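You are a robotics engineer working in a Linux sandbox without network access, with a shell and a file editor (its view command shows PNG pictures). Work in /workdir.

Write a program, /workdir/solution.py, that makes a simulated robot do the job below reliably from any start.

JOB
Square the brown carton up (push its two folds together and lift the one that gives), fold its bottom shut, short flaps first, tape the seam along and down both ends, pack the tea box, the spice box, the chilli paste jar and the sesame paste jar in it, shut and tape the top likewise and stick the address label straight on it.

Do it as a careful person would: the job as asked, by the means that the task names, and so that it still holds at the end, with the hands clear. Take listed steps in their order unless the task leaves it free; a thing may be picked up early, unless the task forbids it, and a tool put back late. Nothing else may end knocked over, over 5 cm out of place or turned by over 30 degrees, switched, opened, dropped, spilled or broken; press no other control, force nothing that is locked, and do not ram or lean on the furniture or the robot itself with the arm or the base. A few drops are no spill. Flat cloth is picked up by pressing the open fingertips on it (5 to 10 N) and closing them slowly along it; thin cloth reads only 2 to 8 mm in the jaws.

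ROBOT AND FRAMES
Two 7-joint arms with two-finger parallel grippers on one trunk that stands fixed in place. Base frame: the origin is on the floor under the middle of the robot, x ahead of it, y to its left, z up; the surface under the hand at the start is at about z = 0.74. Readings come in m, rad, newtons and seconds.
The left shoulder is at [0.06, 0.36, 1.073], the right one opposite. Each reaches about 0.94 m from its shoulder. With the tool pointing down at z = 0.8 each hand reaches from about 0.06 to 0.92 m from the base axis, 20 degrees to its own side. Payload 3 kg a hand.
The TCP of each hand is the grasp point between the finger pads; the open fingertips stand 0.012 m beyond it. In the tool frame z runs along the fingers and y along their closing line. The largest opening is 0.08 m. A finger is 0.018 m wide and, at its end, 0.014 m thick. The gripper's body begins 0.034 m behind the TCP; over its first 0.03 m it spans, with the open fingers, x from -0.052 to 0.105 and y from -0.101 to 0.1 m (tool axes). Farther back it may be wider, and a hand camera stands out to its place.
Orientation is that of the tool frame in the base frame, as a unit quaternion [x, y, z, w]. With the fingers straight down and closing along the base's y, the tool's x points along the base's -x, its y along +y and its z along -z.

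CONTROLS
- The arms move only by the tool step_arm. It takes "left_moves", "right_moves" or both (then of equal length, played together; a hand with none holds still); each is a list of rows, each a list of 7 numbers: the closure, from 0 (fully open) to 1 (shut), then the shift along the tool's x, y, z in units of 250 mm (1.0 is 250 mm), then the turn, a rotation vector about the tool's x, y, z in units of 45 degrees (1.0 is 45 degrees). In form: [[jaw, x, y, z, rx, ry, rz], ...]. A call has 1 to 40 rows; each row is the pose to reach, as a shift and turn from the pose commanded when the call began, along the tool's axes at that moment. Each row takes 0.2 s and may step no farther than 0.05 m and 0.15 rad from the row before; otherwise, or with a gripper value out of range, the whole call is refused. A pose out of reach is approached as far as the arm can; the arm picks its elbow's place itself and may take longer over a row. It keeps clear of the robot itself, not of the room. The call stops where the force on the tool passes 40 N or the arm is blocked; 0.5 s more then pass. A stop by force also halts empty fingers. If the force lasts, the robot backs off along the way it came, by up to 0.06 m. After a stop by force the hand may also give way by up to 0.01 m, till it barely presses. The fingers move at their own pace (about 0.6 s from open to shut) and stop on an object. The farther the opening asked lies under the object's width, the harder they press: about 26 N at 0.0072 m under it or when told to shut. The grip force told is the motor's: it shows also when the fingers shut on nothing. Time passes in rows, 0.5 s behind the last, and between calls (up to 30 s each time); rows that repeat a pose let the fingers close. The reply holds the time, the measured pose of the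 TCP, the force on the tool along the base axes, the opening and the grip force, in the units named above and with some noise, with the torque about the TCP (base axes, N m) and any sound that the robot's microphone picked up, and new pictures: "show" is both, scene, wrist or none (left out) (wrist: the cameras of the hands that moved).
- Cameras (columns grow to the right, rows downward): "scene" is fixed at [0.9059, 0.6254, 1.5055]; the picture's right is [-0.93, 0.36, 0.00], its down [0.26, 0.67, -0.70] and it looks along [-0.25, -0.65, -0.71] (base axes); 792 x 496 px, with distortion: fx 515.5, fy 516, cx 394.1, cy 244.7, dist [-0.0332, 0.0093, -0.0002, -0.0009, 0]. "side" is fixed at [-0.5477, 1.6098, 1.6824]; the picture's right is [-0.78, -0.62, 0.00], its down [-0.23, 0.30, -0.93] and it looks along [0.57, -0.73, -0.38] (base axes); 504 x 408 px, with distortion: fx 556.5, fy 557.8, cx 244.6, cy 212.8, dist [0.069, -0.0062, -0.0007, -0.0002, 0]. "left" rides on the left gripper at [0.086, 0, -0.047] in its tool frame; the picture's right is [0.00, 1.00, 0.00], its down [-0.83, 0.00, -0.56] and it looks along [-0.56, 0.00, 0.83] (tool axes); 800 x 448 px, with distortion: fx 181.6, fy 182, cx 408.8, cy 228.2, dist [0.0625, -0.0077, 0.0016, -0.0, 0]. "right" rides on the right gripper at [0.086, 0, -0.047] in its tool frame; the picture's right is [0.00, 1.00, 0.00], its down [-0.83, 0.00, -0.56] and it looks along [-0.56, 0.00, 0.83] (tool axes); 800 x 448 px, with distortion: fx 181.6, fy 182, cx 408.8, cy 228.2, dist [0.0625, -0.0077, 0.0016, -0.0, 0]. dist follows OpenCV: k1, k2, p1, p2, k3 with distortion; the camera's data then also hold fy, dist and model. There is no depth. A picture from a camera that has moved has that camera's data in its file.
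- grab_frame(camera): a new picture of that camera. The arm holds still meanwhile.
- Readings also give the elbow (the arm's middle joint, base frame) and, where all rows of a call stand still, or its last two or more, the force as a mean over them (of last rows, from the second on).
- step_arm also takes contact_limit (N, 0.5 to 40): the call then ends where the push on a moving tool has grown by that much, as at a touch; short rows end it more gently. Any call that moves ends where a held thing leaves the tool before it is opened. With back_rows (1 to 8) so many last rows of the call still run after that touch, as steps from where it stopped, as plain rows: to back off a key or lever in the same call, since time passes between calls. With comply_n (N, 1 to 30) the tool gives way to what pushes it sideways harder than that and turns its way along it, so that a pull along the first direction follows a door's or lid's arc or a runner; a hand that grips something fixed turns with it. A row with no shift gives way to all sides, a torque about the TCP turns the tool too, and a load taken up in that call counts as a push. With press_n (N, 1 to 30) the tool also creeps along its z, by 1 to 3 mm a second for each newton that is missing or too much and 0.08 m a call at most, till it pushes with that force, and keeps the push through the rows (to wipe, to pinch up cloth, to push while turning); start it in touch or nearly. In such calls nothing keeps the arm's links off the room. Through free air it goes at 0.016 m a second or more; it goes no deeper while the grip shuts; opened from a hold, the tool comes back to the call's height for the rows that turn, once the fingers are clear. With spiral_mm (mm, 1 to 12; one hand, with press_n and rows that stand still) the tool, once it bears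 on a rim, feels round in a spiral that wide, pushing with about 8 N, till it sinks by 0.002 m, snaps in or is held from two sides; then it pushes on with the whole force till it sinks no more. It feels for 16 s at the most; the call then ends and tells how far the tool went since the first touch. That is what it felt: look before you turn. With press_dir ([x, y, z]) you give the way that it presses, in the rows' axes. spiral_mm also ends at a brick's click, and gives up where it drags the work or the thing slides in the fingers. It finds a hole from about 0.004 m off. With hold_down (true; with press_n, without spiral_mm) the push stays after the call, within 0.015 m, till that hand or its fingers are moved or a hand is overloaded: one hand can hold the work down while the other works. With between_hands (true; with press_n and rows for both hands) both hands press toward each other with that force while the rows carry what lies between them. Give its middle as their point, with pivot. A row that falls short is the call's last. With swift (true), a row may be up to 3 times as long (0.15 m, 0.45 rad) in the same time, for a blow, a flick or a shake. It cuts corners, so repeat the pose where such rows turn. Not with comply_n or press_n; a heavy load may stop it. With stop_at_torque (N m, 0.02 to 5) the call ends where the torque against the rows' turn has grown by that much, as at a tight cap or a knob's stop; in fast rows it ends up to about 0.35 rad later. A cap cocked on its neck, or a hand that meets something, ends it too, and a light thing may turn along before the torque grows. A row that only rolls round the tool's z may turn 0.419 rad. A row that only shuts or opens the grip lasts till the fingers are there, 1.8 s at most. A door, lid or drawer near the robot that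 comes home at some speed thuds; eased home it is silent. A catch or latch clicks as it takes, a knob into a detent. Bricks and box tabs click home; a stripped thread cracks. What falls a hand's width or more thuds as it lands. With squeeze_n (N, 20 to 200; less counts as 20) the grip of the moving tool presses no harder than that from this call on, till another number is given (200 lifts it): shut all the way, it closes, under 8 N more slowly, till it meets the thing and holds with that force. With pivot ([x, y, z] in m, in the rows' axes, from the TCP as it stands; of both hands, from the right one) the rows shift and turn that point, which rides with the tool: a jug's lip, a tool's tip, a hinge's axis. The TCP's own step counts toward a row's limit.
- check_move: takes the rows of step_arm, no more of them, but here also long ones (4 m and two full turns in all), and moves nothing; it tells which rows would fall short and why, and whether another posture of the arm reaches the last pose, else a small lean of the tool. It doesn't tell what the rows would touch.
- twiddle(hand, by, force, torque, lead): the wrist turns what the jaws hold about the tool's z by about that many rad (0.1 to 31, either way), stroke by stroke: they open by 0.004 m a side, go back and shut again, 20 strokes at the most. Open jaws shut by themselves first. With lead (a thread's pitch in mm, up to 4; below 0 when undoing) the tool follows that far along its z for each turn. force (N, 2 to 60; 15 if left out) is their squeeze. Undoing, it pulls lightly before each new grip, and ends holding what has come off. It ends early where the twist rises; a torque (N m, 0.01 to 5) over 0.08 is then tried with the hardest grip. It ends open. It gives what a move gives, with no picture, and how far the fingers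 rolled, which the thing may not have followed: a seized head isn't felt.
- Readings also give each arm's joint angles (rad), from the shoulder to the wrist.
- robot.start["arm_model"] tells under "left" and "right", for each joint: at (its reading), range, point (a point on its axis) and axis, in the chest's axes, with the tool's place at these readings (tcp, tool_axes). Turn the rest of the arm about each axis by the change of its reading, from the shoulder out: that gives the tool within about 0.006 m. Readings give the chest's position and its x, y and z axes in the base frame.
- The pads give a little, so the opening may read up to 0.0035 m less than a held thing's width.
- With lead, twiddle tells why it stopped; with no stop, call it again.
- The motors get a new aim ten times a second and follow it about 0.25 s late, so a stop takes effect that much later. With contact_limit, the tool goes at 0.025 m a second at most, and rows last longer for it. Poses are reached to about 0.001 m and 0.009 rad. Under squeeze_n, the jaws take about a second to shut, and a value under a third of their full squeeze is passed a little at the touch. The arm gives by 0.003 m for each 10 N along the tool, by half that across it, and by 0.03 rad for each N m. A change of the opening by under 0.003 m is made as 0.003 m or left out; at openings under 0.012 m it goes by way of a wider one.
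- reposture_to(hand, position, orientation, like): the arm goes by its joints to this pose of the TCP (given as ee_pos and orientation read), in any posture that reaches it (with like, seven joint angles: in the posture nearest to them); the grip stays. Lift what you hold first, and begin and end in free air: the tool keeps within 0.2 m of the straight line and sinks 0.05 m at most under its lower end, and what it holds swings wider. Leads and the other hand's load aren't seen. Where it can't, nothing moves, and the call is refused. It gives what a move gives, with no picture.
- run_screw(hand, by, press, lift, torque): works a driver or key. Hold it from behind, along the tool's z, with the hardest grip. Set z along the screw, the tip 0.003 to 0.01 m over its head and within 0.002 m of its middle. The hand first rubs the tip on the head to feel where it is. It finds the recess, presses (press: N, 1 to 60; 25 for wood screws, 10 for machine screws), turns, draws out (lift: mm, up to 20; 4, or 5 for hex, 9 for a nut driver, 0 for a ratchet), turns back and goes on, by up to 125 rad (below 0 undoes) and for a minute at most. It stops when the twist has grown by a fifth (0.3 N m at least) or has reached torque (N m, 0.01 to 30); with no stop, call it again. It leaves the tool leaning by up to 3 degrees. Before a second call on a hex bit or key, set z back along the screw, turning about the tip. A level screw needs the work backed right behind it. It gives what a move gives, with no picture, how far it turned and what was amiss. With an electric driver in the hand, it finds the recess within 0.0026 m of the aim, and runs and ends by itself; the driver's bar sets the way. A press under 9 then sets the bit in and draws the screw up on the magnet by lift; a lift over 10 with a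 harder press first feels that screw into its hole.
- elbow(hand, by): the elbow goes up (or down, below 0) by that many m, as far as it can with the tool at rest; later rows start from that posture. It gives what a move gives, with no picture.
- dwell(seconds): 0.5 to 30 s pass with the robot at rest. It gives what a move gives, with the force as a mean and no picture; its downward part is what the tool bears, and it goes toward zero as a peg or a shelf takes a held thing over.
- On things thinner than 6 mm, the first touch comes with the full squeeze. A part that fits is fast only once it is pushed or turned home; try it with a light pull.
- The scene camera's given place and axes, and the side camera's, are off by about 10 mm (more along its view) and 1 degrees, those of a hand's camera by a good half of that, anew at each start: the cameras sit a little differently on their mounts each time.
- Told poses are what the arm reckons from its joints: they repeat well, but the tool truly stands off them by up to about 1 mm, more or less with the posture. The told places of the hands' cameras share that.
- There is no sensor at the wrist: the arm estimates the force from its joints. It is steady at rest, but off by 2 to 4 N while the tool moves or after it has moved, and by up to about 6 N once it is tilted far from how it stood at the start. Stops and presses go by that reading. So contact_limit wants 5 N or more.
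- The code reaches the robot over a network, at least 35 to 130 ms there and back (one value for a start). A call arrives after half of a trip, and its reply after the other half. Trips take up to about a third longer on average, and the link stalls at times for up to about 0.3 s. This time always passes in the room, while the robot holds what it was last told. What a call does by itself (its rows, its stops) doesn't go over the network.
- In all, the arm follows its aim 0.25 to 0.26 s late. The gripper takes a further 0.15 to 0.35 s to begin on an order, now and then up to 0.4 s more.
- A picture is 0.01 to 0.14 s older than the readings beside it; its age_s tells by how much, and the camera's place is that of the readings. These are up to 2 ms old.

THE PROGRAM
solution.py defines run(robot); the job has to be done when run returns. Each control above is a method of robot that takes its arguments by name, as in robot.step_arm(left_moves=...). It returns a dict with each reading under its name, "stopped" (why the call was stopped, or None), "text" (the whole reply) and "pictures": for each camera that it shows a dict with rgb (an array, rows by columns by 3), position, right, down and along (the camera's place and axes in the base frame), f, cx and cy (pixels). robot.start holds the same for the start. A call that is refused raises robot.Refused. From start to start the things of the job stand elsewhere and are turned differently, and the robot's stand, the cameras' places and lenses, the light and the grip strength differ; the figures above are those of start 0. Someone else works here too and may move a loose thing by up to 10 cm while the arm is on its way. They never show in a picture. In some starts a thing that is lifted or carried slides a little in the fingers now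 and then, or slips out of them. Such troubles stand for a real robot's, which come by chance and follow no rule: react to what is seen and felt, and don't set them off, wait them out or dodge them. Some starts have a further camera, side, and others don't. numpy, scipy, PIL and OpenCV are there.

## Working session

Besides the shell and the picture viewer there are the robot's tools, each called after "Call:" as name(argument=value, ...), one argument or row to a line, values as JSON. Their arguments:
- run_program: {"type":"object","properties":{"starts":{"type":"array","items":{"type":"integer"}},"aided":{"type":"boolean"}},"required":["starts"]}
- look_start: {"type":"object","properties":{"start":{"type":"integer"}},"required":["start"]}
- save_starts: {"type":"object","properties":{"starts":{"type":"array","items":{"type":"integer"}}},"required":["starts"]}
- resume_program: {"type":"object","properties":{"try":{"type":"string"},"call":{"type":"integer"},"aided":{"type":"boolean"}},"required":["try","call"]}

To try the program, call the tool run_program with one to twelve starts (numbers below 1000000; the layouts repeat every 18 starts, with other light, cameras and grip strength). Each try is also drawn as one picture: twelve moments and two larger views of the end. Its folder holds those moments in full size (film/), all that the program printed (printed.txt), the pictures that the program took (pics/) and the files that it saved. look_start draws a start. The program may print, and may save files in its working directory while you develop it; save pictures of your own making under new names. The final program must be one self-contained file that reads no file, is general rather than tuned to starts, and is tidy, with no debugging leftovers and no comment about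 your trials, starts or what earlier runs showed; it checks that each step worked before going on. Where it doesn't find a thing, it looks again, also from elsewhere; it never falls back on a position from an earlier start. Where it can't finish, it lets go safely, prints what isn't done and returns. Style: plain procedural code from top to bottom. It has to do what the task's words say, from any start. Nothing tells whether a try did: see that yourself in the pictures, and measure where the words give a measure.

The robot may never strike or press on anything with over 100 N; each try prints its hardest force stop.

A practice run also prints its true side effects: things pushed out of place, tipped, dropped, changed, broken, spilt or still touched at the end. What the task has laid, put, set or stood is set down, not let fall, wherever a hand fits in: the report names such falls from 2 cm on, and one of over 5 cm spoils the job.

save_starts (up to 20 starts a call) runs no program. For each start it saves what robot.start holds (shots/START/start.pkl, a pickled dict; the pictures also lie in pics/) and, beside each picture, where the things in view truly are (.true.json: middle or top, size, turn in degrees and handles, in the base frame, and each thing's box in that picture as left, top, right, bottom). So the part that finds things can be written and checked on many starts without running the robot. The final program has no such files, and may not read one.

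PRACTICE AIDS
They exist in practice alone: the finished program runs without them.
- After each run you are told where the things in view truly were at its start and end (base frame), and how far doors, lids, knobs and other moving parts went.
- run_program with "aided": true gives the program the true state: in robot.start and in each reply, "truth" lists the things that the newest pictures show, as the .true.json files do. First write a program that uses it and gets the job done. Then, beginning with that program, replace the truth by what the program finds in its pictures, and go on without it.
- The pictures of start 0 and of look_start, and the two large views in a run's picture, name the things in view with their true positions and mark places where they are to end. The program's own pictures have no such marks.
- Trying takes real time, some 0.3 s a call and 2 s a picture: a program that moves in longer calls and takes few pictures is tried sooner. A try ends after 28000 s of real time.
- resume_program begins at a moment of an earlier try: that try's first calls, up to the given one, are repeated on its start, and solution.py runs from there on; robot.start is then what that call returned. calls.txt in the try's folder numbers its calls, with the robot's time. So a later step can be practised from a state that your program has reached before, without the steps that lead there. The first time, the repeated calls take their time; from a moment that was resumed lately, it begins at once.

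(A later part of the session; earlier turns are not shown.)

View /workdir/pics/a.jpg

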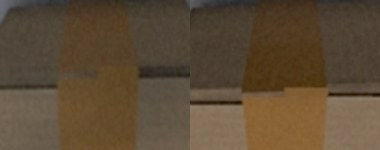

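```bash
cd /workdir && ls runs/062* runs/062*/film runs/062*/pics | head -80; cat src/a_base.py
```

```text
runs/062_start26:
calls.txt
film
film.png
log.txt
marks.pkl
pics
printed.txt
replies.pkl
solution.py

runs/062_start26/film:
00_721s.png
01_721s.png
02_764s.png
03_764s.png
04_804s.png
05_804s.png
06_847s.png
07_847s.png
08_894s.png
09_894s.png
10_938s.png
11_938s.png

runs/062_start26/pics:
361_left.json
361_left.png
361_right.json
361_right.png
364_right.json
364_right.png
371_left.json
371_left.png
372_left.json
372_left.png
404_right.json
404_right.png
406_left.json
406_left.png
406_right.json
406_right.png
410_left.json
410_left.png
412_right.json
412_right.png
413_left.json
413_left.png
413_right.json
413_right.png
414_right.json
414_right.png
422_left.json
422_left.png
434_left.json
434_left.png
434_right.json
434_right.png
437_left.json
437_left.png
437_right.json
437_right.png
439_left.json
439_left.png
439_right.json
439_right.png
"""Sets up the flat carton, tapes its bottom, packs it, tapes its top and sticks the label on it.

Lengths are in metres, angles in degrees, places in the base frame.
"""
import cv2
import numpy as np
from scipy.optimize import least_squares
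from scipy.spatial.transform import Rotation

TABLE = 0.74
HANDS = ('left', 'right')
SIDE = {'left': 1, 'right': -1}
X, Y, Z = np.eye(3)

state = {}


# ---------------------------------------------------------------- geometry

def vec(*values):
    return np.array(values, float)


def unit(v):
    return v / np.linalg.norm(v, axis=-1, keepdims=True)


def sin(angle):
    return np.sin(np.radians(angle))


def cos(angle):
    return np.cos(np.radians(angle))


def wrap(angle, period=360):
    return (angle + period / 2) % period - period / 2


def rot(axis, angle):
    return Rotation.from_rotvec(axis * np.radians(angle)).as_matrix()


def down(yaw=0):
    """Tool axes with the fingers pointing down; at yaw 0 the hand camera is on the robot's side."""
    return rot(Z, yaw) @ np.diag([-1.0, 1.0, -1.0])


def bearing(hand, point):
    """Direction of a point as seen from that arm's shoulder."""
    return np.degrees(np.arctan2(point[1] - 0.36 * SIDE[hand], point[0] - 0.06))


# ---------------------------------------------------------------- moving

def measured(hand):
    reply = state['reply']
    return vec(*reply[hand + '_ee_pos']), Rotation.from_quat(reply[hand + '_orientation']).as_matrix()


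def force(hand):
    return vec(*state['reply'][hand + '_wrist_force'])


def opening(hand):
    return state['reply'][hand + '_width']


def aim(hand):
    """The (position, axes, jaw) that the hand was last told to take."""
    return state['aim'][hand]


def accept_pose(hand, share=1.0):
    """Shifts the aim toward the measured pose, as the robot itself does at a stop."""
    (position, axes, jaw), (true_position, true_axes) = aim(hand), measured(hand)
    turn = Rotation.from_matrix(axes.T @ true_axes).as_rotvec()
    state['aim'][hand] = position + share * (true_position - position), axes @ Rotation.from_rotvec(share * turn).as_matrix(), jaw


def accept_poses():
    for hand in HANDS:
        accept_pose(hand)


def interpolate(paths, speed, turn):
    """Cuts the hands' waypoints into rows of equal number; None in a waypoint keeps that value."""
    now = {hand: aim(hand) for hand in paths}
    rows = {hand: [] for hand in paths}
    for index in range(max(map(len, paths.values()))):
        goals, turns, count = {}, {}, 1
        for hand, path in paths.items():
            given = (*path[min(index, len(path) - 1)], None, None)
            goals[hand] = tuple(old if new is None else new for old, new in zip(now[hand], given))
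            turns[hand] = Rotation.from_matrix(now[hand][1].T @ goals[hand][1]).as_rotvec()
            pace = min(speed, 0.12 if goals[hand][0][2] < TABLE + 0.07 else 0.245)
            count = max(count, np.linalg.norm(goals[hand][0] - now[hand][0]) / (0.2 * pace),
                        np.linalg.norm(turns[hand]) / min(0.145, 0.2 * turn))
        for share in np.linspace(0, 1, int(np.ceil(count - 1e-6)) + 1)[1:]:
            for hand, (position, axes, _) in now.items():
                rows[hand].append((position + share * (goals[hand][0] - position),
                                   axes @ Rotation.from_rotvec(share * turns[hand]).as_matrix(), goals[hand][2]))
        now = goals
    return rows


def try_move(left=None, right=None, speed=0.22, turn=0.72, hold=0, show=None, **options):
    """Moves the hands through waypoints (position, axes, jaw). Returns why they stopped short, or None."""
    paths = {hand: [path] if isinstance(path, tuple) else path
             for hand, path in zip(HANDS, (left, right)) if path is not None}
    rows = {hand: poses + poses[-1:] * hold for hand, poses in interpolate(paths, speed, turn).items()}
    while any(rows.values()):
        steps = {}
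        for hand, poses in rows.items():
            origin, base, _ = aim(hand)
            steps[hand] = np.array([[jaw, *(base.T @ (position - origin) / 0.25),
                                     *(Rotation.from_matrix(base.T @ axes).as_rotvec(degrees=True) / 45)]
                                    for position, axes, jaw in poses[:40]])
        count = min(np.cumprod(np.linalg.norm(step[:, 4:], axis=1) < 2.9).sum() for step in steps.values())
        arguments = {hand + '_moves': step[:count].tolist() for hand, step in steps.items()}
        for hand, poses in rows.items():
            state['aim'][hand], rows[hand] = poses[count - 1], poses[count:]
        if show and not any(rows.values()):
            arguments['show'] = show
        reply = state['reply'] = state['robot'].step_arm(**arguments, **options)
        stopped = reply['stopped'] or ('a pose was out of reach' if 'out of reach' in reply['text'] else None)
        if stopped:
            accept_poses()
            return stopped
    return None


def move(**arguments):
    stopped = try_move(**arguments)
    if stopped:
        raise RuntimeError(stopped)


def move_both(path, **arguments):
    """Moves each hand through the waypoints that path(hand) gives."""
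    move(**{hand: path(hand) for hand in HANDS}, **arguments)


def shifted(pose, by, jaw=None):
    return pose[0] + by, pose[1], pose[2] if jaw is None else jaw


def at_height(pose, height):
    return shifted(pose, Z * (height - pose[0][2]))


def heading(axes):
    return np.degrees(np.arctan2(-axes[1, 0], -axes[0, 0]))


def twist(hand, position, axes):
    """How far a downward hand's last joint is from the middle of its range, which ends at 164 degrees."""
    return wrap(heading(axes) - bearing(hand, position) + 45 * SIDE[hand])


def stretch(hand, position, axes):
    """Distance from the shoulder to the wrist, which cannot pass 0.72."""
    arm = position - 0.207 * axes[:, 2] - vec(0.06, 0.36 * SIDE[hand], 1.073)
    return np.linalg.norm(arm - 0.088 * unit(arm - (arm @ axes[:, 2]) * axes[:, 2]))


def within_reach(hand, pose):
    """The pose, drawn in toward the shoulder as far as the arm needs."""
    for _ in range(30):
        if stretch(hand, *pose[:2]) > 0.7:
            pose = shifted(pose, rot(Z, bearing(hand, pose[0])) @ X * -0.01)
    return pose


def route(hand, goal):
    """Waypoints to a goal that turn a downward hand the way its last joint allows."""
    position, axes, _ = aim(hand)
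    turn = twist(hand, *goal[:2]) + bearing(hand, goal[0]) - twist(hand, position, axes) - bearing(hand, position)
    return [((position + goal[0]) / 2, down(heading(axes) + turn / 2), goal[2]), goal] if abs(turn) > 150 else [goal]


def reposture(hand, pose):
    """Takes a downward pose in free air by way of the joints, with the elbow over the arm and the wrist unwound."""
    position, axes, _ = pose
    like = [np.radians(-SIDE[hand] * bearing(hand, position)), 0.2, 0, 1.9, 0, 1.0,
            np.radians(SIDE[hand] * twist(hand, position, axes) - 45)]
    try:
        state['reply'] = state['robot'].reposture_to(hand=hand, position=position.tolist(), like=list(map(float, like)),
                                                     orientation=Rotation.from_matrix(axes).as_quat().tolist())
    except state['robot'].Refused:
        return
    state['aim'][hand] = position, axes, aim(hand)[2]
    if state['reply']['stopped']:
        accept_poses()


def relax(hand):
    """Brings the elbow back where it has wandered sideways."""
    if abs(state['reply'][hand + '_joint angles'][2]) > 0.55:
        reposture(hand, aim(hand))


def begin(robot):
    state.clear()
    state.update(robot=robot, reply=robot.start, mount={hand: np.zeros(6) for hand in HANDS}, packed=set())
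    state['aim'] = {hand: (*measured(hand), 0.0) for hand in HANDS}
```

```bash
cd /workdir && cat src/e_steps.py src/f_flaps.py; cat b.py
```

```text
# ---------------------------------------------------------------- looking round

def fingertips_on(point, normal, axes, jaw=1, gap=0):
    """The pose at which the fingertips stand gap off a surface with that outward normal."""
    gap += (0.054 - 0.04 * jaw) * abs(normal @ axes[:, 1]) + 0.0087 * abs(normal @ axes[:, 0])
    return point + gap * normal - 0.0123 * axes[:, 2], axes, jaw


def leaning(hand, yaw, lean):
    """Axes of a hand that reaches in from its own side with the fingers side by side and the camera outside."""
    return rot(Z, yaw) @ rot(X, -SIDE[hand] * lean) @ down(-90 * SIDE[hand])


def look_from_sides(around, height):
    views = look(**{hand: (vec(around[0] - 0.02, around[1] + 0.15 * SIDE[hand], height), leaning(hand, 0, 12), 0)
                    for hand in HANDS})
    for hand in HANDS:
        relax(hand)
    return views


def look_for(name, find, around, height):
    """Looks at a place from both sides till find() answers, higher up each time."""
    for rise in (0, 0.05, 0.1):
        found = find(look_from_sides(around[:2] - vec(rise, 0), height + rise))
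        if found is not None:
            return found
    raise RuntimeError(f'the {name} is not to be seen as it should be')


def survey():
    """Calibrates the cameras, finds all things, and picks the places to work at and to keep the goods."""
    move_both(lambda hand: at_height(aim(hand), max(1.04, aim(hand)[0][2])))
    views = []
    for rise in (0, 0.07):
        for x, y, z, lean, yaw in ((0.52, 0.23, 1.1, 0, 0), (0.66, 0.16, 1.04, 0, 85), (0.66, 0.19, 1.08, 0, 170),
                                   (0.6, 0.23, 1.04, 20, 90), (0.66, 0.22, 1.04, 0, 0)):
            views += look(**{hand: (vec(x - rise, side * y, z + rise), rot(X, -side * lean) @ down(-side * yaw), 0)
                             for hand, side in SIDE.items()})
        matches = match_features(views[-10:])
        calibrate(views[-10:], matches)
        balance(views)
        points = calibrate(views[-10:], matches, find_flat(views[-10:], (0.62, -0.05), 0.35))
        for view in views:
            update_view(view)
        places = {name: find_good(views, name, (0.65, 0.1), 0.45) for name in GOODS}
        places.update({'carton': find_flat(views, (0.62, -0.05), 0.35), 'tape gun': find_gun(views, (0.65, -0.25), 0.45),
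                       'label': find_label(views, (0.75, -0.25), 0.45)})
        missing = [name for name, pose in places.items() if pose is None]
        if not missing:
            break
    else:
        raise RuntimeError('not found: ' + ', '.join(missing))
    y = max(0.03, placed(np.vstack(GUN), places['tape gun'])[:, 1].max() + 0.4, places['label'][1] + 0.4)
    x = max(0.56, find_table_edge(views, y) + 0.137)
    nearer = np.clip(0.6, x - 0.04, x + 0.02)
    state['spots'] = dict(crosswise=vec(x, y, 0), lengthwise=vec(x, y, -10),
                          taping=vec(nearer, max(0.03, y - 0.15), 70 * (0.575 - nearer)))
    front = max(0.48, find_table_edge(views, y + 0.6) + 0.075)
    state['bays'] = [vec(front + dx, y + dy) for dy in (0.645, 0.54) for dx in (0.1, 0)]
    board = points[(abs(points - [0.95, 0, TABLE + 0.17]) < [0.35, 0.3, 0.08]).all(1)]
    state['board'] = np.median(board[:, 0] - 0.36 * (board[:, 2] - TABLE)) if len(board) > 20 else np.inf
    state['places'] = places


# ---------------------------------------------------------------- handling the goods

def jaw_for(width):
    return max(0.0, 1 - width / 0.08)


def clearance(name, grasp):
    """How far the hand stays from the other goods and from the leaflet's board at this grasp."""
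    position, axes, jaw = grasp
    half = 0.04 * (1 - jaw)
    hand = [(x, side * (half + y), z) for side in (1, -1) for x in (-0.009, 0.009)
            for y, z in ((0, 0.012), (0.014, 0.012), (0, -0.015), (0.02, -0.015))]
    hand += [(x, y, z) for x in (-0.03, 0.03) for y in np.linspace(-0.1, 0.1, 9) for z in (-0.04, -0.11)]
    hand += [(x, y, z) for y in (-0.02, 0.02) for x, z in ((-0.053, -0.045), (0.095, -0.05), (0.115, -0.07))]
    points = position + np.array(hand) @ axes.T
    gaps = [state['board'] + 0.36 * (points[:, 2] - TABLE) - points[:, 0] - 0.01]
    for other in GOODS.keys() - {name}:
        pose, size = state['places'][other], vec(*GOODS[other][:3]) / 2
        local = abs((points - placed(Z * size[2], pose)) @ rot(Z, pose[2]))
        if size[0] == size[1]:
            local[:, 0], local[:, 1] = np.hypot(local[:, 0], local[:, 1]), 0
        gaps.append((local - size).max(1))
    return np.min(gaps)


def choose_grasp(name, depth, across_only):
    """The left hand's best grasp, and the good's yaw relative to the hand's."""
    length, width, height = GOODS[name][:3]
    pose, options = state['places'][name], []
    position = placed(Z * (height - depth), pose)
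    for turn in range(0, 360, 10 if length == width else 180 if across_only else 90):
        span = length if turn % 180 == 90 else width
        for tilt in (0, 10, -10, 18, -18, 25, -25, 32, -32):
            grasp = position, down(pose[2] + turn) @ rot(Y, tilt), jaw_for(span + 0.018)
            if stretch('left', position + Z * 0.1, grasp[1]) > 0.702 or abs(twist('left', *grasp[:2])) > 145:
                continue
            travel = np.degrees(Rotation.from_matrix(aim('left')[1].T @ grasp[1]).magnitude())
            cost = abs(tilt) + travel / 12 + 600 * (span - width) - 6000 * min(0.012, clearance(name, grasp))
            options.append((cost, grasp, turn))
    if not options:
        raise RuntimeError(f'the {name} is out of reach')
    return min(options, key=lambda option: option[0])[1:]


def seek(hand, name, find):
    """Finds a thing that isn't where it was, looking from farther off and from several sides."""
    around = state['places'][name]
    beyond = np.linalg.norm(around[:2] - [0.06, 0.36 * SIDE[hand]]) - 0.7
    for back, yaw in ((0.05, 0), (0.12, -60), (0.12, 50)):
        spot = vec(*around[:2], 1.08) - rot(Z, bearing(hand, around)) @ X * max(back, beyond)
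        pose = find(look(**{hand: (spot, down(yaw * SIDE[hand]), 0)}), around)
        if pose is not None:
            state['places'][name] = pose
            return
    raise RuntimeError(f'the {name} is not to be found')


def carry(path, **options):
    """Moves the left hand with what it holds. Tells whether that is still in the fingers."""
    width = opening('left')
    return not try_move(left=path, **options) and opening('left') > width - 0.008


def lift_good(grasp, span):
    """Grips what is span wide at this grasp and lifts it. Tells whether that worked."""
    move(left=route('left', at_height(grasp, max(TABLE + 0.11, grasp[0][2] + 0.05))))
    if not try_move(left=grasp, speed=0.06):
        try_move(left=shifted(grasp, 0, 1), hold=3, squeeze_n=20)
    if abs(opening('left') - span) < 0.007 and carry(shifted(grasp, Z * 0.1, 1), speed=0.1):
        return True
    move(left=[(None, None, grasp[2])] * 4 + [at_height(grasp, TABLE + 0.17)])
    return False


def pick_good(name, depth, across_only):
    """Takes a good with the left hand, once a close look shows it at rest. Returns the grasp and the good's turn in it."""
    for _ in range(8):
        grasp, _ = choose_grasp(name, depth, across_only)
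        around = state['places'][name]
        move(left=route('left', at_height(shifted(grasp, 0, 0), max(aim('left')[0][2] - 0.05, TABLE + 0.15))))
        pose = find_good(look(left=at_height(aim('left'), TABLE + 0.125)), name, around, 0.05)
        if pose is None:
            seek('left', name, lambda views, place: find_good(views, name, place, 0.3))
            continue
        state['places'][name] = pose
        grasp, turn = choose_grasp(name, depth, across_only)
        if np.linalg.norm((pose - around)[:2]) < 0.01 and lift_good(grasp, GOODS[name][0 if turn % 180 == 90 else 1]):
            return grasp, turn
    raise RuntimeError(f'the {name} does not stay in the fingers')


def set_down(pose):
    """Lowers the held good till it stands, lets go and lifts the hand away."""
    if carry(shifted(pose, Z * 0.015), speed=0.08):
        try_move(left=pose, speed=0.025, contact_limit=7)
    jaw = jaw_for(opening('left') + 0.009)
    move(left=[(None, None, jaw)] * 3 + [shifted(pose, Z * 0.11, jaw)], speed=0.15)


def clear_goods():
    """Stands the goods aside, out of the way of the arms."""
    waiting = state.setdefault('waiting', list(GOODS))
    for _ in range(10):
        name = max(waiting, key=lambda name: clearance(name, choose_grasp(name, 0.016, False)[0]))
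        bay = state['bays'][-len(waiting)]
        grasp, turn = pick_good(name, 0.016, False)
        yaw = state['places'][name][2] + turn
        wide = turn % 180 == 90 and 'box' in name
        goal = min((0, 180) if wide else (-90, 90), key=lambda angle: abs(wrap(angle - yaw)) + 90 * (angle > 0))
        pose = vec(*bay, grasp[0][2]), rot(Z, goal - yaw) @ grasp[1], 1
        if carry(route('left', shifted(pose, Z * 0.1))):
            set_down(pose)
            state['places'][name] = vec(*bay, 90)
            waiting.remove(name)
        else:
            state['places'][name] = vec(*aim('left')[0][:2], 0)
            seek('left', name, lambda views, around: find_good(views, name, around, 0.3))
        if not waiting:
            return
    raise RuntimeError('the goods could not be stood aside')


# ---------------------------------------------------------------- opening the carton

def look_at_flat():
    around = state['places']['carton']
    state['places']['carton'] = look_for('flat carton', lambda views: find_flat(views, around, 0.15), around, TABLE + 0.26)
    return state['places']['carton']


def slide_flat():
    """Slides the flat carton to the working place under the fingertips of both hands."""
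    goal = state['spots']['crosswise'] - Y * 0.075
    for _ in range(6):
        pose = look_at_flat()
        if np.linalg.norm((pose - goal)[:2]) < 0.015 and abs(pose[2]) < 5:
            return pose
        turn = np.clip(pose[2], -90, 90)
        start = np.clip(pose[2], -45, 45)

        def touch(hand, share, height):
            yaw = start - turn * share
            return fingertips_on(placed((0, 0.11 * SIDE[hand], height), (*(pose + (goal - pose) * share)[:2], yaw)),
                                 Z, leaning(hand, yaw, 3), 0.5)

        move_both(lambda hand: touch(hand, 0, 0.035))
        move_both(lambda hand: touch(hand, 0, 0.006), speed=0.04)
        move_both(lambda hand: [touch(hand, share, 0.006) for share in np.linspace(0, 1, 12)] + [touch(hand, 1, 0.006), touch(hand, 1, 0.04)],
                  speed=0.12, turn=0.5)
    raise RuntimeError('the flat carton does not follow the fingers')


def look_at_tube():
    around = state['tube']
    tube = state['tube'] = look_for('opened carton', lambda views: find_tube(views, around), around, TABLE + 0.3)
    state['places']['carton'] = vec(*placed(Y * -0.075, tube)[:2], tube[2])


def push_folds(peak):
    """Pushes the two folds together, lifts the right one over to the peak angle, and lets it spring back square."""
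    tube = state['tube']

    def edge_at(hand, y, z, lean):
        axes = leaning(hand, tube[2], lean)
        return placed((0, y, z), tube) - axes @ vec(-0.0087, 0, 0.0123), axes, 0

    def push(hand, angle, slack=0):
        if hand == 'left':
            y = np.interp(angle, (12, 40, 83, 90, 105, 120, 136, 150), (0.098, 0.102, 0.107, 0.116, 0.137, 0.165, 0.25, 0.28))
            return edge_at(hand, y + slack, np.interp(angle, (30, 90), (0.003, 0.012)), np.interp(angle, (30, 80), (8, 30)))
        radius = slack + np.interp(angle, (12, 40, 90, 120), (0.143, 0.145, 0.146, 0.148))
        return edge_at(hand, -0.105 - radius * cos(angle), 0.0035 + radius * sin(angle),
                       np.interp(angle, (0, 40, 90, 136), (22, 28, 25, 10)))

    start = tube[3]
    move_both(lambda hand: [at_height(push(hand, start, 0.02), aim(hand)[0][2] - 0.05), shifted(push(hand, start, 0.02), Z * 0.03)])
    move_both(lambda hand: push(hand, start, 0.017), speed=0.05)
    move_both(lambda hand: push(hand, start), speed=0.02)
    move_both(lambda hand: [push(hand, angle) for angle in np.linspace(start, peak, 34)], speed=0.1, hold=6)
    move(right=[push('right', angle, 0.012) for angle in np.linspace(peak - 6, 66, 10)], speed=0.1)
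    move_both(lambda hand: at_height(aim(hand), TABLE + 0.22))


def square_up():
    peak = 136
    for _ in range(5):
        if 'tube' not in state or state['tube'][3] < 10:
            flat = slide_flat()
            state['tube'] = vec(*placed(Y * 0.075, flat)[:2], flat[2], 2)
        if state['tube'][3] > 73:
            return
        push_folds(peak)
        look_at_tube()
        peak += 5 * (state['tube'][3] > 55)
    raise RuntimeError('the carton does not stay square')


def between_hands(hand, middle, yaw, roll, half, jaw, droop=0):
    """A level hand's pose with its fingertips flat on a wall, half off the middle; roll turns it about the line of push."""
    outward = rot(Z, yaw) @ Y * SIDE[hand]
    axes = rot(Z, yaw) @ rot(Y, roll) @ rot(X, -90 * SIDE[hand]) @ down() @ rot(Y, -droop * sin(roll))
    return fingertips_on(middle + outward * half, outward, axes, jaw)


def turn_hands_down():
    for hand in HANDS:
        reposture(hand, (aim(hand)[0] + vec(0, 0.05 * SIDE[hand], 0.03), leaning(hand, 0, 12), 0))


def stand_up():
    """Takes the lying carton between the hands and stands it bottom up."""
    if 'carton' in state:
        return
    square_up()
    tube = state['tube']
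    start, end = placed((0, -0.106 * cos(tube[3]), 0.108), tube), placed((0.03, 0, 0.127), state['spots']['crosswise'])

    def grip(hand, middle, share, half=0.105):
        return between_hands(hand, middle, tube[2] * (1 - share), 90 * share, half, 0.45, 5)

    move_both(lambda hand: grip(hand, start + Z * 0.14, 0, 0.15))
    move_both(lambda hand: grip(hand, start, 0, 0.135), speed=0.12)
    move_both(lambda hand: grip(hand, start, 0), speed=0.04, hold=2)
    move_both(lambda hand: [grip(hand, start + Z * 0.085, 0), grip(hand, end + Z * 0.05, 1)], speed=0.1, turn=0.5)
    move_both(lambda hand: grip(hand, end, 1), speed=0.05)
    move_both(lambda hand: [grip(hand, end, 1, 0.112), grip(hand, end, 1, 0.14), grip(hand, end + Z * 0.18, 1, 0.15)], speed=0.15)
    turn_hands_down()
    state['carton'] = dict(pose=state['spots']['crosswise'], lengthwise=False, middle=0.126, flaps=dict.fromkeys(FLAPS, 0))
    look_at_carton()


# ---------------------------------------------------------------- flaps

def look_at_carton(moved=()):
    carton = state['carton']
    for _ in range(2):
        around = carton['pose']
        look_for('carton', lambda views: find_carton(views, moved), around, TABLE + carton['middle'] + 0.25)
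        if np.linalg.norm((carton['pose'] - around)[:2]) < 0.04:
            break
    return carton


def check_flaps(flaps, expected, tolerance):
    state['carton']['flaps'].update(dict.fromkeys(flaps, expected))
    angles = look_at_carton(flaps)['flaps']
    for flap in flaps:
        if abs(angles[flap] - expected) > tolerance:
            raise RuntimeError(f'the {flap} flap stands at {angles[flap]:.0f} degrees')


def stands_at(spot):
    miss = state['carton']['pose'] - state['spots'][spot]
    return np.linalg.norm(miss[:2]) < 0.015 and abs(miss[2]) < 4


def on_carton(x, y, z):
    """A point given from the middle of the standing carton's shut upper face."""
    return placed((x, y, state['carton']['middle'] + 0.0527 + z), state['carton']['pose'])


def on_flap(flap, angle, radius, axes, jaw=1, gap=0, inside=False):
    """The pose at which the fingertips touch a flap that is bent inward by angle."""
    distance, height = hinge(flap)
    outward = rot(Z, state['carton']['pose'][2]) @ FLAPS[flap]
    point = placed(Z * height, state['carton']['pose']) + outward * (distance - radius * sin(angle)) + Z * radius * cos(angle)
    return fingertips_on(point, (outward * cos(angle) + Z * sin(angle)) * (-1 if inside else 1), axes, jaw, gap + 0.0017)


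def lift_hands():
    move_both(lambda hand: at_height(aim(hand), max(aim(hand)[0][2], on_carton(0, 0, 0.11)[2])))


def fold_short_flaps():
    """Folds both upright short flaps in at once, past flat, so that they stay more than half shut."""
    carton = state['carton']

    def push(hand, angle, gap=0, beyond=0):
        axes = rot(Z, carton['pose'][2]) @ rot(X, -SIDE[hand] * np.interp(angle, (90, 125), (42, 32))) @ down()
        return on_flap(hand, angle, beyond + np.interp(angle, (60, 135), (0.05, 0.032)), axes, gap=gap)

    start = min(carton['flaps'][hand] for hand in HANDS)
    move_both(lambda hand: push(hand, min(start, 10), 0.03, 0.05))
    move_both(lambda hand: [push(hand, start, 0.02)] + [push(hand, angle) for angle in np.linspace(start, 118, 12)], speed=0.07, hold=8)
    move_both(lambda hand: [push(hand, angle, 0.003) for angle in np.linspace(118, 35, 7)], speed=0.1)
    lift_hands()
    check_flaps(HANDS, 62, 22)


def spread_flaps():
    """Bends the left and right flaps out to make room for the hand. Bent farther, they would not stay shut later."""
    carton = state['carton']

    def push(hand, angle, gap=0, radius=0.06):
        return on_flap(hand, angle, radius, leaning(hand, carton['pose'][2], 12), gap=gap, inside=True)

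    start = max(carton['flaps'][hand] for hand in HANDS)
    move_both(lambda hand: push(hand, start, 0.015, 0.1))
    move_both(lambda hand: [push(hand, start, 0.015)] + [push(hand, angle) for angle in np.linspace(start, -103, 12)], speed=0.08, hold=5)
    move_both(lambda hand: [push(hand, angle, 0.003) for angle in np.linspace(-103, -35, 7)], speed=0.1)
    lift_hands()
    check_flaps(HANDS, -54, 15)


def gather_flaps(flaps, peak):
    """Sweeps two facing flaps, which are spread, up and inward to the peak angle."""
    carton = state['carton']
    yaw = carton['pose'][2] - 90 * ('far' in flaps)

    def push(hand, angle, gap=0, beyond=0):
        flap = flaps[HANDS.index(hand)]
        lean = np.interp(angle, (-60, 60), (-18, 12) if flap == 'far' else (15, 30))
        return on_flap(flap, angle, beyond + np.interp(angle, (20, 100), (0.06, 0.043)), leaning(hand, yaw, lean), gap=gap)

    start = min(0, *(carton['flaps'][flap] for flap in flaps)) - 16
    move_both(lambda hand: route(hand, at_height(push(hand, start, 0, 0.025), on_carton(0, 0, 0.12)[2])))
    move_both(lambda hand: [push(hand, start, 0, 0.025)] + [push(hand, angle) for angle in np.linspace(start, peak, 18)], speed=0.06, hold=8)
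    move_both(lambda hand: [push(hand, angle, 0.003) for angle in np.linspace(peak, peak / 2 - 25, 6)], speed=0.1)
    lift_hands()
    check_flaps(flaps, 0.72 * peak - 16, 20)


def turn_carton(spot):
    """Gives the empty carton a quarter turn on the table by one of its upright long flaps."""
    carton = state['carton']
    lengthwise = spot != 'crosswise'
    flap, way = ('right', 1) if lengthwise else ('near', -1)
    if carton['lengthwise'] != lengthwise:
        order = ['far', 'left', 'near', 'right']
        carton.update(pose=carton['pose'] - Z * 90 * way, lengthwise=lengthwise,
                      flaps={order[(index + way) % 4]: carton['flaps'][name] for index, name in enumerate(order)})
    start, goal = carton['pose'], state['spots'][spot]
    (distance, height), angle = hinge(flap), carton['flaps'][flap]
    point = FLAPS[flap] * (distance - 0.055 * sin(angle)) + Z * (height + 0.055 * cos(angle))
    axes = rot(np.cross(FLAPS[flap], Z), angle) @ down(135 + 45 * way)

    def pinch(share, rise, jaw):
        pose = start + (goal - start) * share
        return placed(point + Z * rise, pose), rot(Z, pose[2]) @ axes, jaw

    move(left=shifted(aim('left'), Y * 0.13), right=pinch(0, 0.06, 0.5))
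    move(right=pinch(0, 0, 0.5), speed=0.1)
    move(right=pinch(0, 0, 1), hold=4, squeeze_n=200)
    if opening('right') < 0.0015:
        raise RuntimeError('the fingers missed the flap')
    move(right=[pinch(share, 0.001, 1) for share in np.linspace(0, 1, 20)])
    carton['pose'] = goal
    move(right=[pinch(1, 0, 0.5)] * 4 + [pinch(1, 0.06, 0.5)], speed=0.15)
    look_at_carton()
    push_carton(spot)


def push_carton(spot):
    """Slides the carton back to its place between the hands if it has strayed."""
    carton, goal = state['carton'], state['spots'][spot]

    def grip(hand, share, gap, rise=0, roll=90):
        pose = carton['pose'] + (goal - carton['pose']) * share
        return between_hands(hand, placed(Z * (carton['middle'] + 0.015 + rise), pose), pose[2], roll, hinge(hand)[0] + gap, 0.2, 6)

    for _ in range(3):
        if stands_at(spot):
            return
        move_both(lambda hand: [grip(hand, 0, 0.06, 0.2, 0), grip(hand, 0, 0.05, 0.13)])
        move_both(lambda hand: [grip(hand, 0, 0.025), grip(hand, 0, 0.008)], speed=0.08)
        move_both(lambda hand: [grip(hand, share, -0.001) for share in (0, *np.linspace(0, 1, 8), 1)], speed=0.04, turn=0.3)
        move_both(lambda hand: [grip(hand, 1, 0.006), grip(hand, 1, 0.03), grip(hand, 1, 0.05, 0.2)], speed=0.15)
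        turn_hands_down()
        carton['pose'] = goal
        look_at_carton()
    raise RuntimeError('the carton does not stay in its place')


def fold_long_flaps():
    """Holds both short flaps flat with the left hand and folds the long flaps over them, the right one first.

    A long flap is started by its top edge, pressing down, as a push from the side would slide the carton away.
    """
    carton = state['carton']
    yaw = carton['pose'][2]

    def push(hand, angle, gap=0, beyond=0):
        lean = np.interp(angle, (5, 45), (35, 55))
        radius = beyond + np.interp(angle, (min(10, carton['flaps'][hand]), 14, 35, 90), (0.075, 0.072, 0.07, 0.045))
        return on_flap(hand, angle, radius, leaning(hand, yaw, lean), jaw=0, gap=gap - 0.0087 * max(0, cos(angle + lean)))

    def sweep(hand):
        return [push(hand, angle) for angle in np.linspace(carton['flaps'][hand], 95, 18)]

    def ready(hand, beyond=0):
        return push(hand, carton['flaps'][hand], 0.025, beyond)

    press = fingertips_on(on_carton(0.033 * sin(carton['skew']), 0.033, -0.007), Z, leaning('left', yaw, 3), 0)
    move(left=shifted(press, Z * 0.1), right=ready('right', 0.04))
    move(left=press, right=ready('right'), speed=0.06)
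    move(right=sweep('right'), speed=0.05, hold=2)
    move(left=[shifted(press, Z * 0.11), shifted(press, Z * 0.11 + Y * 0.05), ready('left', 0.04), ready('left')], speed=0.12)
    move(left=sweep('left'), speed=0.05, hold=10)
    move_both(lambda hand: [on_flap(hand, angle, 0.045, leaning(hand, yaw, 55), 0, 0.003) for angle in range(80, 20, -10)], speed=0.1)
    lift_hands()
    carton['flaps'].update(far=85, near=85)
    check_flaps(HANDS, 50, 20)


def turn_over():
    """Takes the carton between the hands by its long walls and turns it end over end onto its taped bottom."""
    carton, goal = state['carton'], state['spots']['lengthwise']
    start, end = placed(Z * 0.118, carton['pose']), placed(Z * 0.0625, goal)

    def grip(hand, middle, share, half=0.0745):
        yaw = carton['pose'][2] + (goal[2] - carton['pose'][2]) * share
        return between_hands(hand, middle, yaw, 180 * share - 90, half, 0.2, 6)

    move_both(lambda hand: grip(hand, start + Z * 0.12, 0, 0.11))
    move_both(lambda hand: grip(hand, start, 0, 0.095), speed=0.08)
    move_both(lambda hand: grip(hand, start, 0), speed=0.03, hold=2)
    move_both(lambda hand: [grip(hand, start + Z * 0.06, 0), grip(hand, start + Z * 0.06, 0.5), grip(hand, end + Z * 0.08, 1)], speed=0.1, turn=0.6)
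    move_both(lambda hand: grip(hand, end, 1), speed=0.05)
    move_both(lambda hand: [grip(hand, end, 1, 0.082), grip(hand, end, 1, 0.1), grip(hand, end + Z * 0.2, 1, 0.12)], speed=0.15)
    turn_hands_down()
    carton.update(pose=goal, middle=0.0527)
    check_flaps(FLAPS, 0, 30)


# Where the goods stand in the carton: a box and a jar on each short flap of its bottom.
SLOTS = {'chilli paste jar': (0.042, -0.036), 'sesame paste jar': (-0.042, -0.036),
         'tea box': (-0.041, 0.033), 'spice box': (0.041, 0.033)}


def pack_good(name):
    """Stands one good in its slot, and takes it anew if it is then seen elsewhere."""
    carton, (x, y), (_, width, height) = state['carton'], SLOTS[name], GOODS[name][:3]
    level = max(0.063, height - 0.012)

    def in_slot(rise=0):
        return placed((x + y * sin(carton['skew']), y, FLOOR + level + rise), carton['pose']), rot(Z, carton['pose'][2] - 90) @ axes, 1

    seen = None
    for _ in range(5):
        if seen is None:
            grasp, turn = pick_good(name, height - level, True)
            axes, held = rot(Z, -state['places'][name][2] - turn) @ grasp[1], True
        else:
            yaw = carton['pose'][2] - 90
            yaw += wrap(seen[2] - yaw, 180) * ('box' in name)
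            axes, held = down(), lift_good((placed(Z * (FLOOR + level + 0.003), seen), down(yaw), jaw_for(width + 0.012)), width)
        if held and carry([at_height(aim('left'), in_slot(0.17)[0][2]), *route('left', in_slot(0.17))]):
            find_carton(look(left=aim('left'), right=aim('right')), ())
            carry(in_slot(0.15))
            set_down(in_slot())
        state['places'][name] = vec(*aim('left')[0][:2], 0)
        views = look(left=(on_carton(0, -0.02, 0.11), down(carton['pose'][2] - 90), 0))
        look_at_carton()
        seen = find_packed(views, name, carton['pose'], 0.085)
        if seen is None:
            seek('left', name, lambda views, around: find_good(views, name, around, 0.3))
        elif np.linalg.norm(seen[:2] - in_slot()[0][:2]) < 0.012:
            state['places'][name] = seen
            state['packed'].add(name)
            return
    raise RuntimeError(f'the {name} does not stand in the carton')


def pack_goods():
    for name in SLOTS:
        if name not in state['packed']:
            pack_good(name)
"""b.py FIRST LAST [run dir] [scene=1,2] [x=extra.py]: builds the development solution"""
import sys, glob, pickle, base64, py_compile
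a = [x for x in sys.argv[1:] if '=' not in x]; o = dict(x.split('=') for x in sys.argv[1:] if '=' in x)
saved = ''
if len(a) > 2:
    m = pickle.load(open(f'/workdir/runs/{a[2]}/marks.pkl', 'rb'))[int(o.get('mark', a[0]))]; saved = base64.b64encode(m).decode(); print('resume at call', pickle.loads(m)['calls'])
s = ''.join(open(f).read() for f in sorted(glob.glob('/workdir/src/*.py')))
if 'x' in o: s += '\n' + open(o['x']).read()
s += f"\nFIRST, LAST, SAVED, SCENE = {a[0]}, {a[1]}, '{saved}', [{o.get('scene', '')}]\n" + open('/workdir/dev/devtail.py').read()
open('/workdir/solution.py', 'w').write(s); py_compile.compile('/workdir/solution.py', doraise=True)
```

View /workdir/runs/062_start26/film.png

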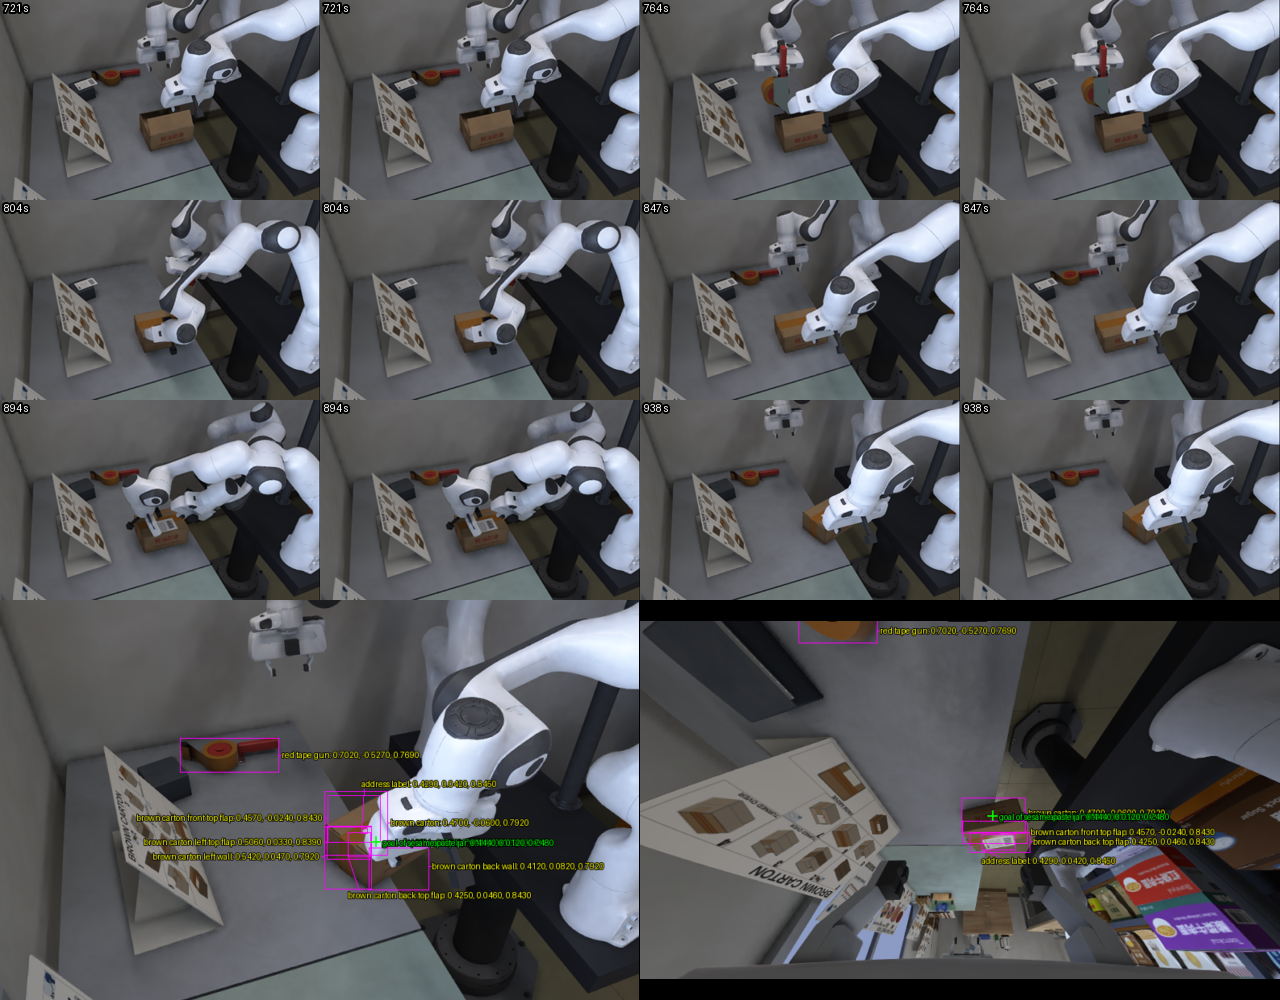

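```bash
cd /workdir && cat dev/devtail.py; cat x1.py; cat sm.sh tl.sh lg.sh; tail -32 runs/062_start26/calls.txt | cut -c1-160
```

```text
# ======== development harness
import pickle, traceback, io, contextlib, base64
np.set_printoptions(precision=3, suppress=True, linewidth=200)
DEV = {'n': 0, 'T': {}, 'R': {}}
def mm(v): return ','.join('%.0f' % (1000 * x) for x in v)
def truth_line(r):
    T = {t['name']: t for t in r.get('truth') or []}
    DEV['T'].update(T); out = []
    if 'brown carton' in T: t = T['brown carton']; out.append(f"C{mm(t['centre'])} y{t['yaw']:.0f} t{t['tilt']}")
    if 'address label' in T and DEV.get('label'): t = T['address label']; return ' '.join(out) + f" L{mm(t['centre'])} y{t['yaw']} t{t['tilt']} z{mm(t['foot_top_z'])}"
    if 'brown carton inside' in T: out.append('I' + mm(T['brown carton inside']['top']))
    a = {''.join(w[0] for w in n.split()[2:]): t['now'] for n, t in T.items() if 'now' in t}
    w = a.get('lw', a.get('rw', 180 - a.get('bw', np.nan)))
    return ' '.join(out) + ' w%.0f' % w + ''.join(f' {e}:' + '/'.join('%.0f' % a[k + e + 'f'] if k + e + 'f' in a else '.' for k in 'fblr') for e in 'bt') if a else ' '.join(out)
class Spy:
    def __init__(self, robot): self.robot = robot; self.start = robot.start; self.Refused = robot.Refused
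    def __getattr__(self, name):
        def call(**kw):
            if DEV.get('scene') and name == 'step_arm' and 'show' not in kw: kw['show'] = 'scene'
            r = getattr(self.robot, name)(**kw); DEV['n'] += 1
            if r.get('pictures'): DEV['R'][DEV['n']] = ({**r, 'pictures': {c: {k: v for k, v in p.items() if k != 'rgb'} for c, p in r['pictures'].items()}}, pickle.dumps({k: v for k, v in state.items() if k not in ('robot', 'reply', 'views')}))
            hs = [h for h in HANDS if h + '_moves' in kw or kw.get('hand') == h or np.linalg.norm(r[h + '_wrist_force']) > 7]
            extra = [l for l in r['text'].split('\n') if l and not l.startswith(('t:', 'left_', 'right_', 'chest', 'left joints', 'right joints', 'stops so'))]
            def one(h):
                e = vec(*r[h + '_ee_pos']) - aim(h)[0]
                return f"{h[0]}:{mm(r[h + '_ee_pos'])}" + (f" e{mm(e)}" if abs(e).max() > .0015 else '') + f" F{mm(vec(*r[h + '_wrist_force']) / 1000)} w{r[h + '_width'] * 1000:.0f}" + (' q' + ','.join('%.1f' % q for q in r[h + '_joint angles']) + ' el' + mm(r[h + '_elbow']) if abs(r[h + '_elbow'][1]) > .6 or abs(r[h + '_joint angles'][4]) > 2.4 or abs(r[h + '_joint angles'][6] + .785) > 2.6 or r[h + '_joint angles'][5] < 0 else '')
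            if not DEV.get('label') and 'held' in state and .018 < r['right_width'] < .035 and 'right' in hs:
                p, R = vec(*r['right_ee_pos']), Rotation.from_quat(r['right_orientation']).as_matrix()
                extra.append('rol' + mm((p + R @ (state['held'][0] + state['held'][1] @ ROLLER) - on_carton(0, 0, 0)) @ rot(Z, state['carton']['pose'][2])) + ' T%.2f a%.1f' % (r['right_torque'][1], Rotation.from_matrix(R @ aim('right')[1].T).as_rotvec(degrees=True)[1]))
            print(f"[{DEV['n']}]", '' if name == 'step_arm' else name, *map(one, hs), DEV.pop('s', ''), '!!' + '; '.join(extra)[:150] if extra else '', '|' + truth_line(r) if kw.get('show') and r.get('truth') else '')
            return r
        return call
real_interpolate = interpolate
def interpolate(*a):
    rows = real_interpolate(*a)
    DEV['s'] = ' '.join(f"S{h[0]}{1000 * s:.0f}" for h in rows if (s := max(stretch(h, *r[:2]) for r in rows[h])) > .703)
    return rows
def spy_on(fname, key=None):
    f = globals()[fname]
    def g(views, *a):
        res = f(views, *a); c = state.get('carton')
        if fname == 'find_carton': txt = f"{res is not None} {mm(c['pose'][:2])} y{c['pose'][2]:.1f} sk{c.get('skew', 0):.1f} " + '/'.join('%.0f' % c['flaps'][k] for k in FLAPS)
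        else: txt = 'None' if res is None else mm(res[:2]) + ' ' + ' '.join('%.1f' % x for x in res[2:])
        t = DEV['T'].get(key or a[0])
        print('  *', fname[5:], a[0] if not key else '', txt, '(' + ' '.join('%.0f' % (100 * x) for x in state.get('note', ())) + ')', f"true {mm(t.get('centre', t.get('top')))} y{t['yaw']:.0f} t{t.get('tilt', '')}" if t else '', truth_line(state['reply']).split(' w')[-1] if fname in ('find_carton', 'find_tube') else '')
        return res
    globals()[fname] = g
for _f, _k in (('find_good', None), ('find_packed', None), ('find_flat', 'brown carton'), ('find_tube', 'brown carton'), ('find_carton', 'brown carton inside'), ('find_gun', 'red tape gun'), ('find_label', 'address label')): spy_on(_f, _k)
real_run, real_begin = run, begin
def run(robot):
    buf = io.StringIO(); marks = {}
    def mark(i): marks.setdefault(i, pickle.dumps({**{k: v for k, v in state.items() if k not in ('robot', 'reply', 'views')}, 'calls': DEV['n']}))
    def dev_begin(robot):
        real_begin(robot)
        if SAVED:
            s = pickle.loads(base64.b64decode(SAVED)); DEV['n'] = s.pop('calls'); state.update(s)
    def wrapped(i, name, step):
        def go():
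            mark(i); print(f"=== {i} {name} t={state['reply']['t']}"); DEV['scene'] = i in SCENE; DEV['label'] = 'label' in name
            try: step()
            except Exception:
                print('failed', ' < '.join(f'{f.name}:{f.lineno}' for f in traceback.extract_tb(__import__('sys').exc_info()[2])[::-1][:4]), traceback.format_exc().strip().split('\n')[-1][:100]); raise
            mark(i + 1)
        return go
    globals()['begin'] = dev_begin
    STEPS[:] = [(name, wrapped(i, name, step)) for i, (name, step) in enumerate(STEPS)][FIRST:LAST + 1]
    with contextlib.redirect_stdout(buf):
        try: real_run(Spy(robot))
        except Exception: print('crashed', traceback.format_exc().strip().split('\n')[-1])
    open('log.txt', 'w').write(buf.getvalue()); pickle.dump(marks, open('marks.pkl', 'wb')); pickle.dump(DEV['R'], open('replies.pkl', 'wb'))
def attempt(step, robot):
    step()
#!/bin/bash
# sm.sh RUN : troubles of every start of a run
for d in $(ls -d /workdir/runs/$1* | sort -V); do echo "## $(basename $d)"; awk '/^=== /{s=$2} /stopped|thud|leant|out of reach|left the|crack|^[a-zA-Z]|None|False| S[lr]7[1-9]/{ if ($0 !~ /changed by as much|^Trying/) print s": "$0}' $d/log.txt | sed 's/  */ /g; s/ |C.*//; s/ q-\?[0-9][^ ]* el[^ ]*//g; s/Not done.*//; /tape [0-9]/s/ \([0-9]\)[0-9]*/\1/g' | cut -c1-${2:-170} | head -${3:-14}; done
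#!/bin/bash
# tl.sh RUN STEP : the taping part of a log
./lg.sh $1 $2 | sed 's/ |C.*//; s/ q-\?[0-9][^ ]* el[^ ]*//g; s/ l:[^r]* r:/ r:/; s/stopped in row[^;]*;[^;]*;/STOP/' | sed -n '/^gun in/,$p' | grep -v "^\[[0-9]*\] l:[^r]*$" | grep -E "rol-?[0-9]+,-?[0-9],|^[a-zA-Z]|\* gun|heard|STOP" | sed 's, r:[^ ]* , ,; s,heard: ,,' | cut -c1-100
#!/bin/bash
# lg.sh RUN [from [to]] : brief log, or the full log of these steps
f=$(ls -d /workdir/runs/$1* | sort -V | tail -1)/log.txt
if [ -z "$2" ]; then grep -E '^===|!!|^  \*|^[a-z]' $f | grep -v 'heard: rip' | sed 's/  */ /g' | cut -c1-200; else awk -v a=$2 -v b=${3:-$2} '/^=== [0-9]/{s=$2} s>=a&&s<=b' $f | sed 's/  */ /g' | cut -c1-230; fi
359 853.6 s step_arm
360 856.8 s step_arm
361 860.1 s step_arm
362 863.6 s step_arm
363 866.5 s step_arm
364 869.9 s step_arm
365 872.6 s step_arm
366 874.6 s step_arm
367 875.8 s step_arm
368 879.1 s step_arm
369 883.3 s step_arm
370 885.2 s step_arm
371 887.6 s step_arm
372 889.5 s step_arm
373 891.3 s step_arm
374 894.0 s step_arm
375 896.0 s step_arm
376 898.0 s step_arm
377 901.9 s step_arm
378 908.3 s step_arm
379 914.9 s step_arm
380 915.8 s step_arm
381 919.0 s step_arm
382 920.8 s reposture_to
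383 924.7 s reposture_to
384 927.1 s step_arm
385 928.2 s reposture_to
386 930.2 s step_arm
387 932.4 s step_arm
388 933.8 s step_arm
389 936.1 s reposture_to
390 937.7 s reposture_to
```

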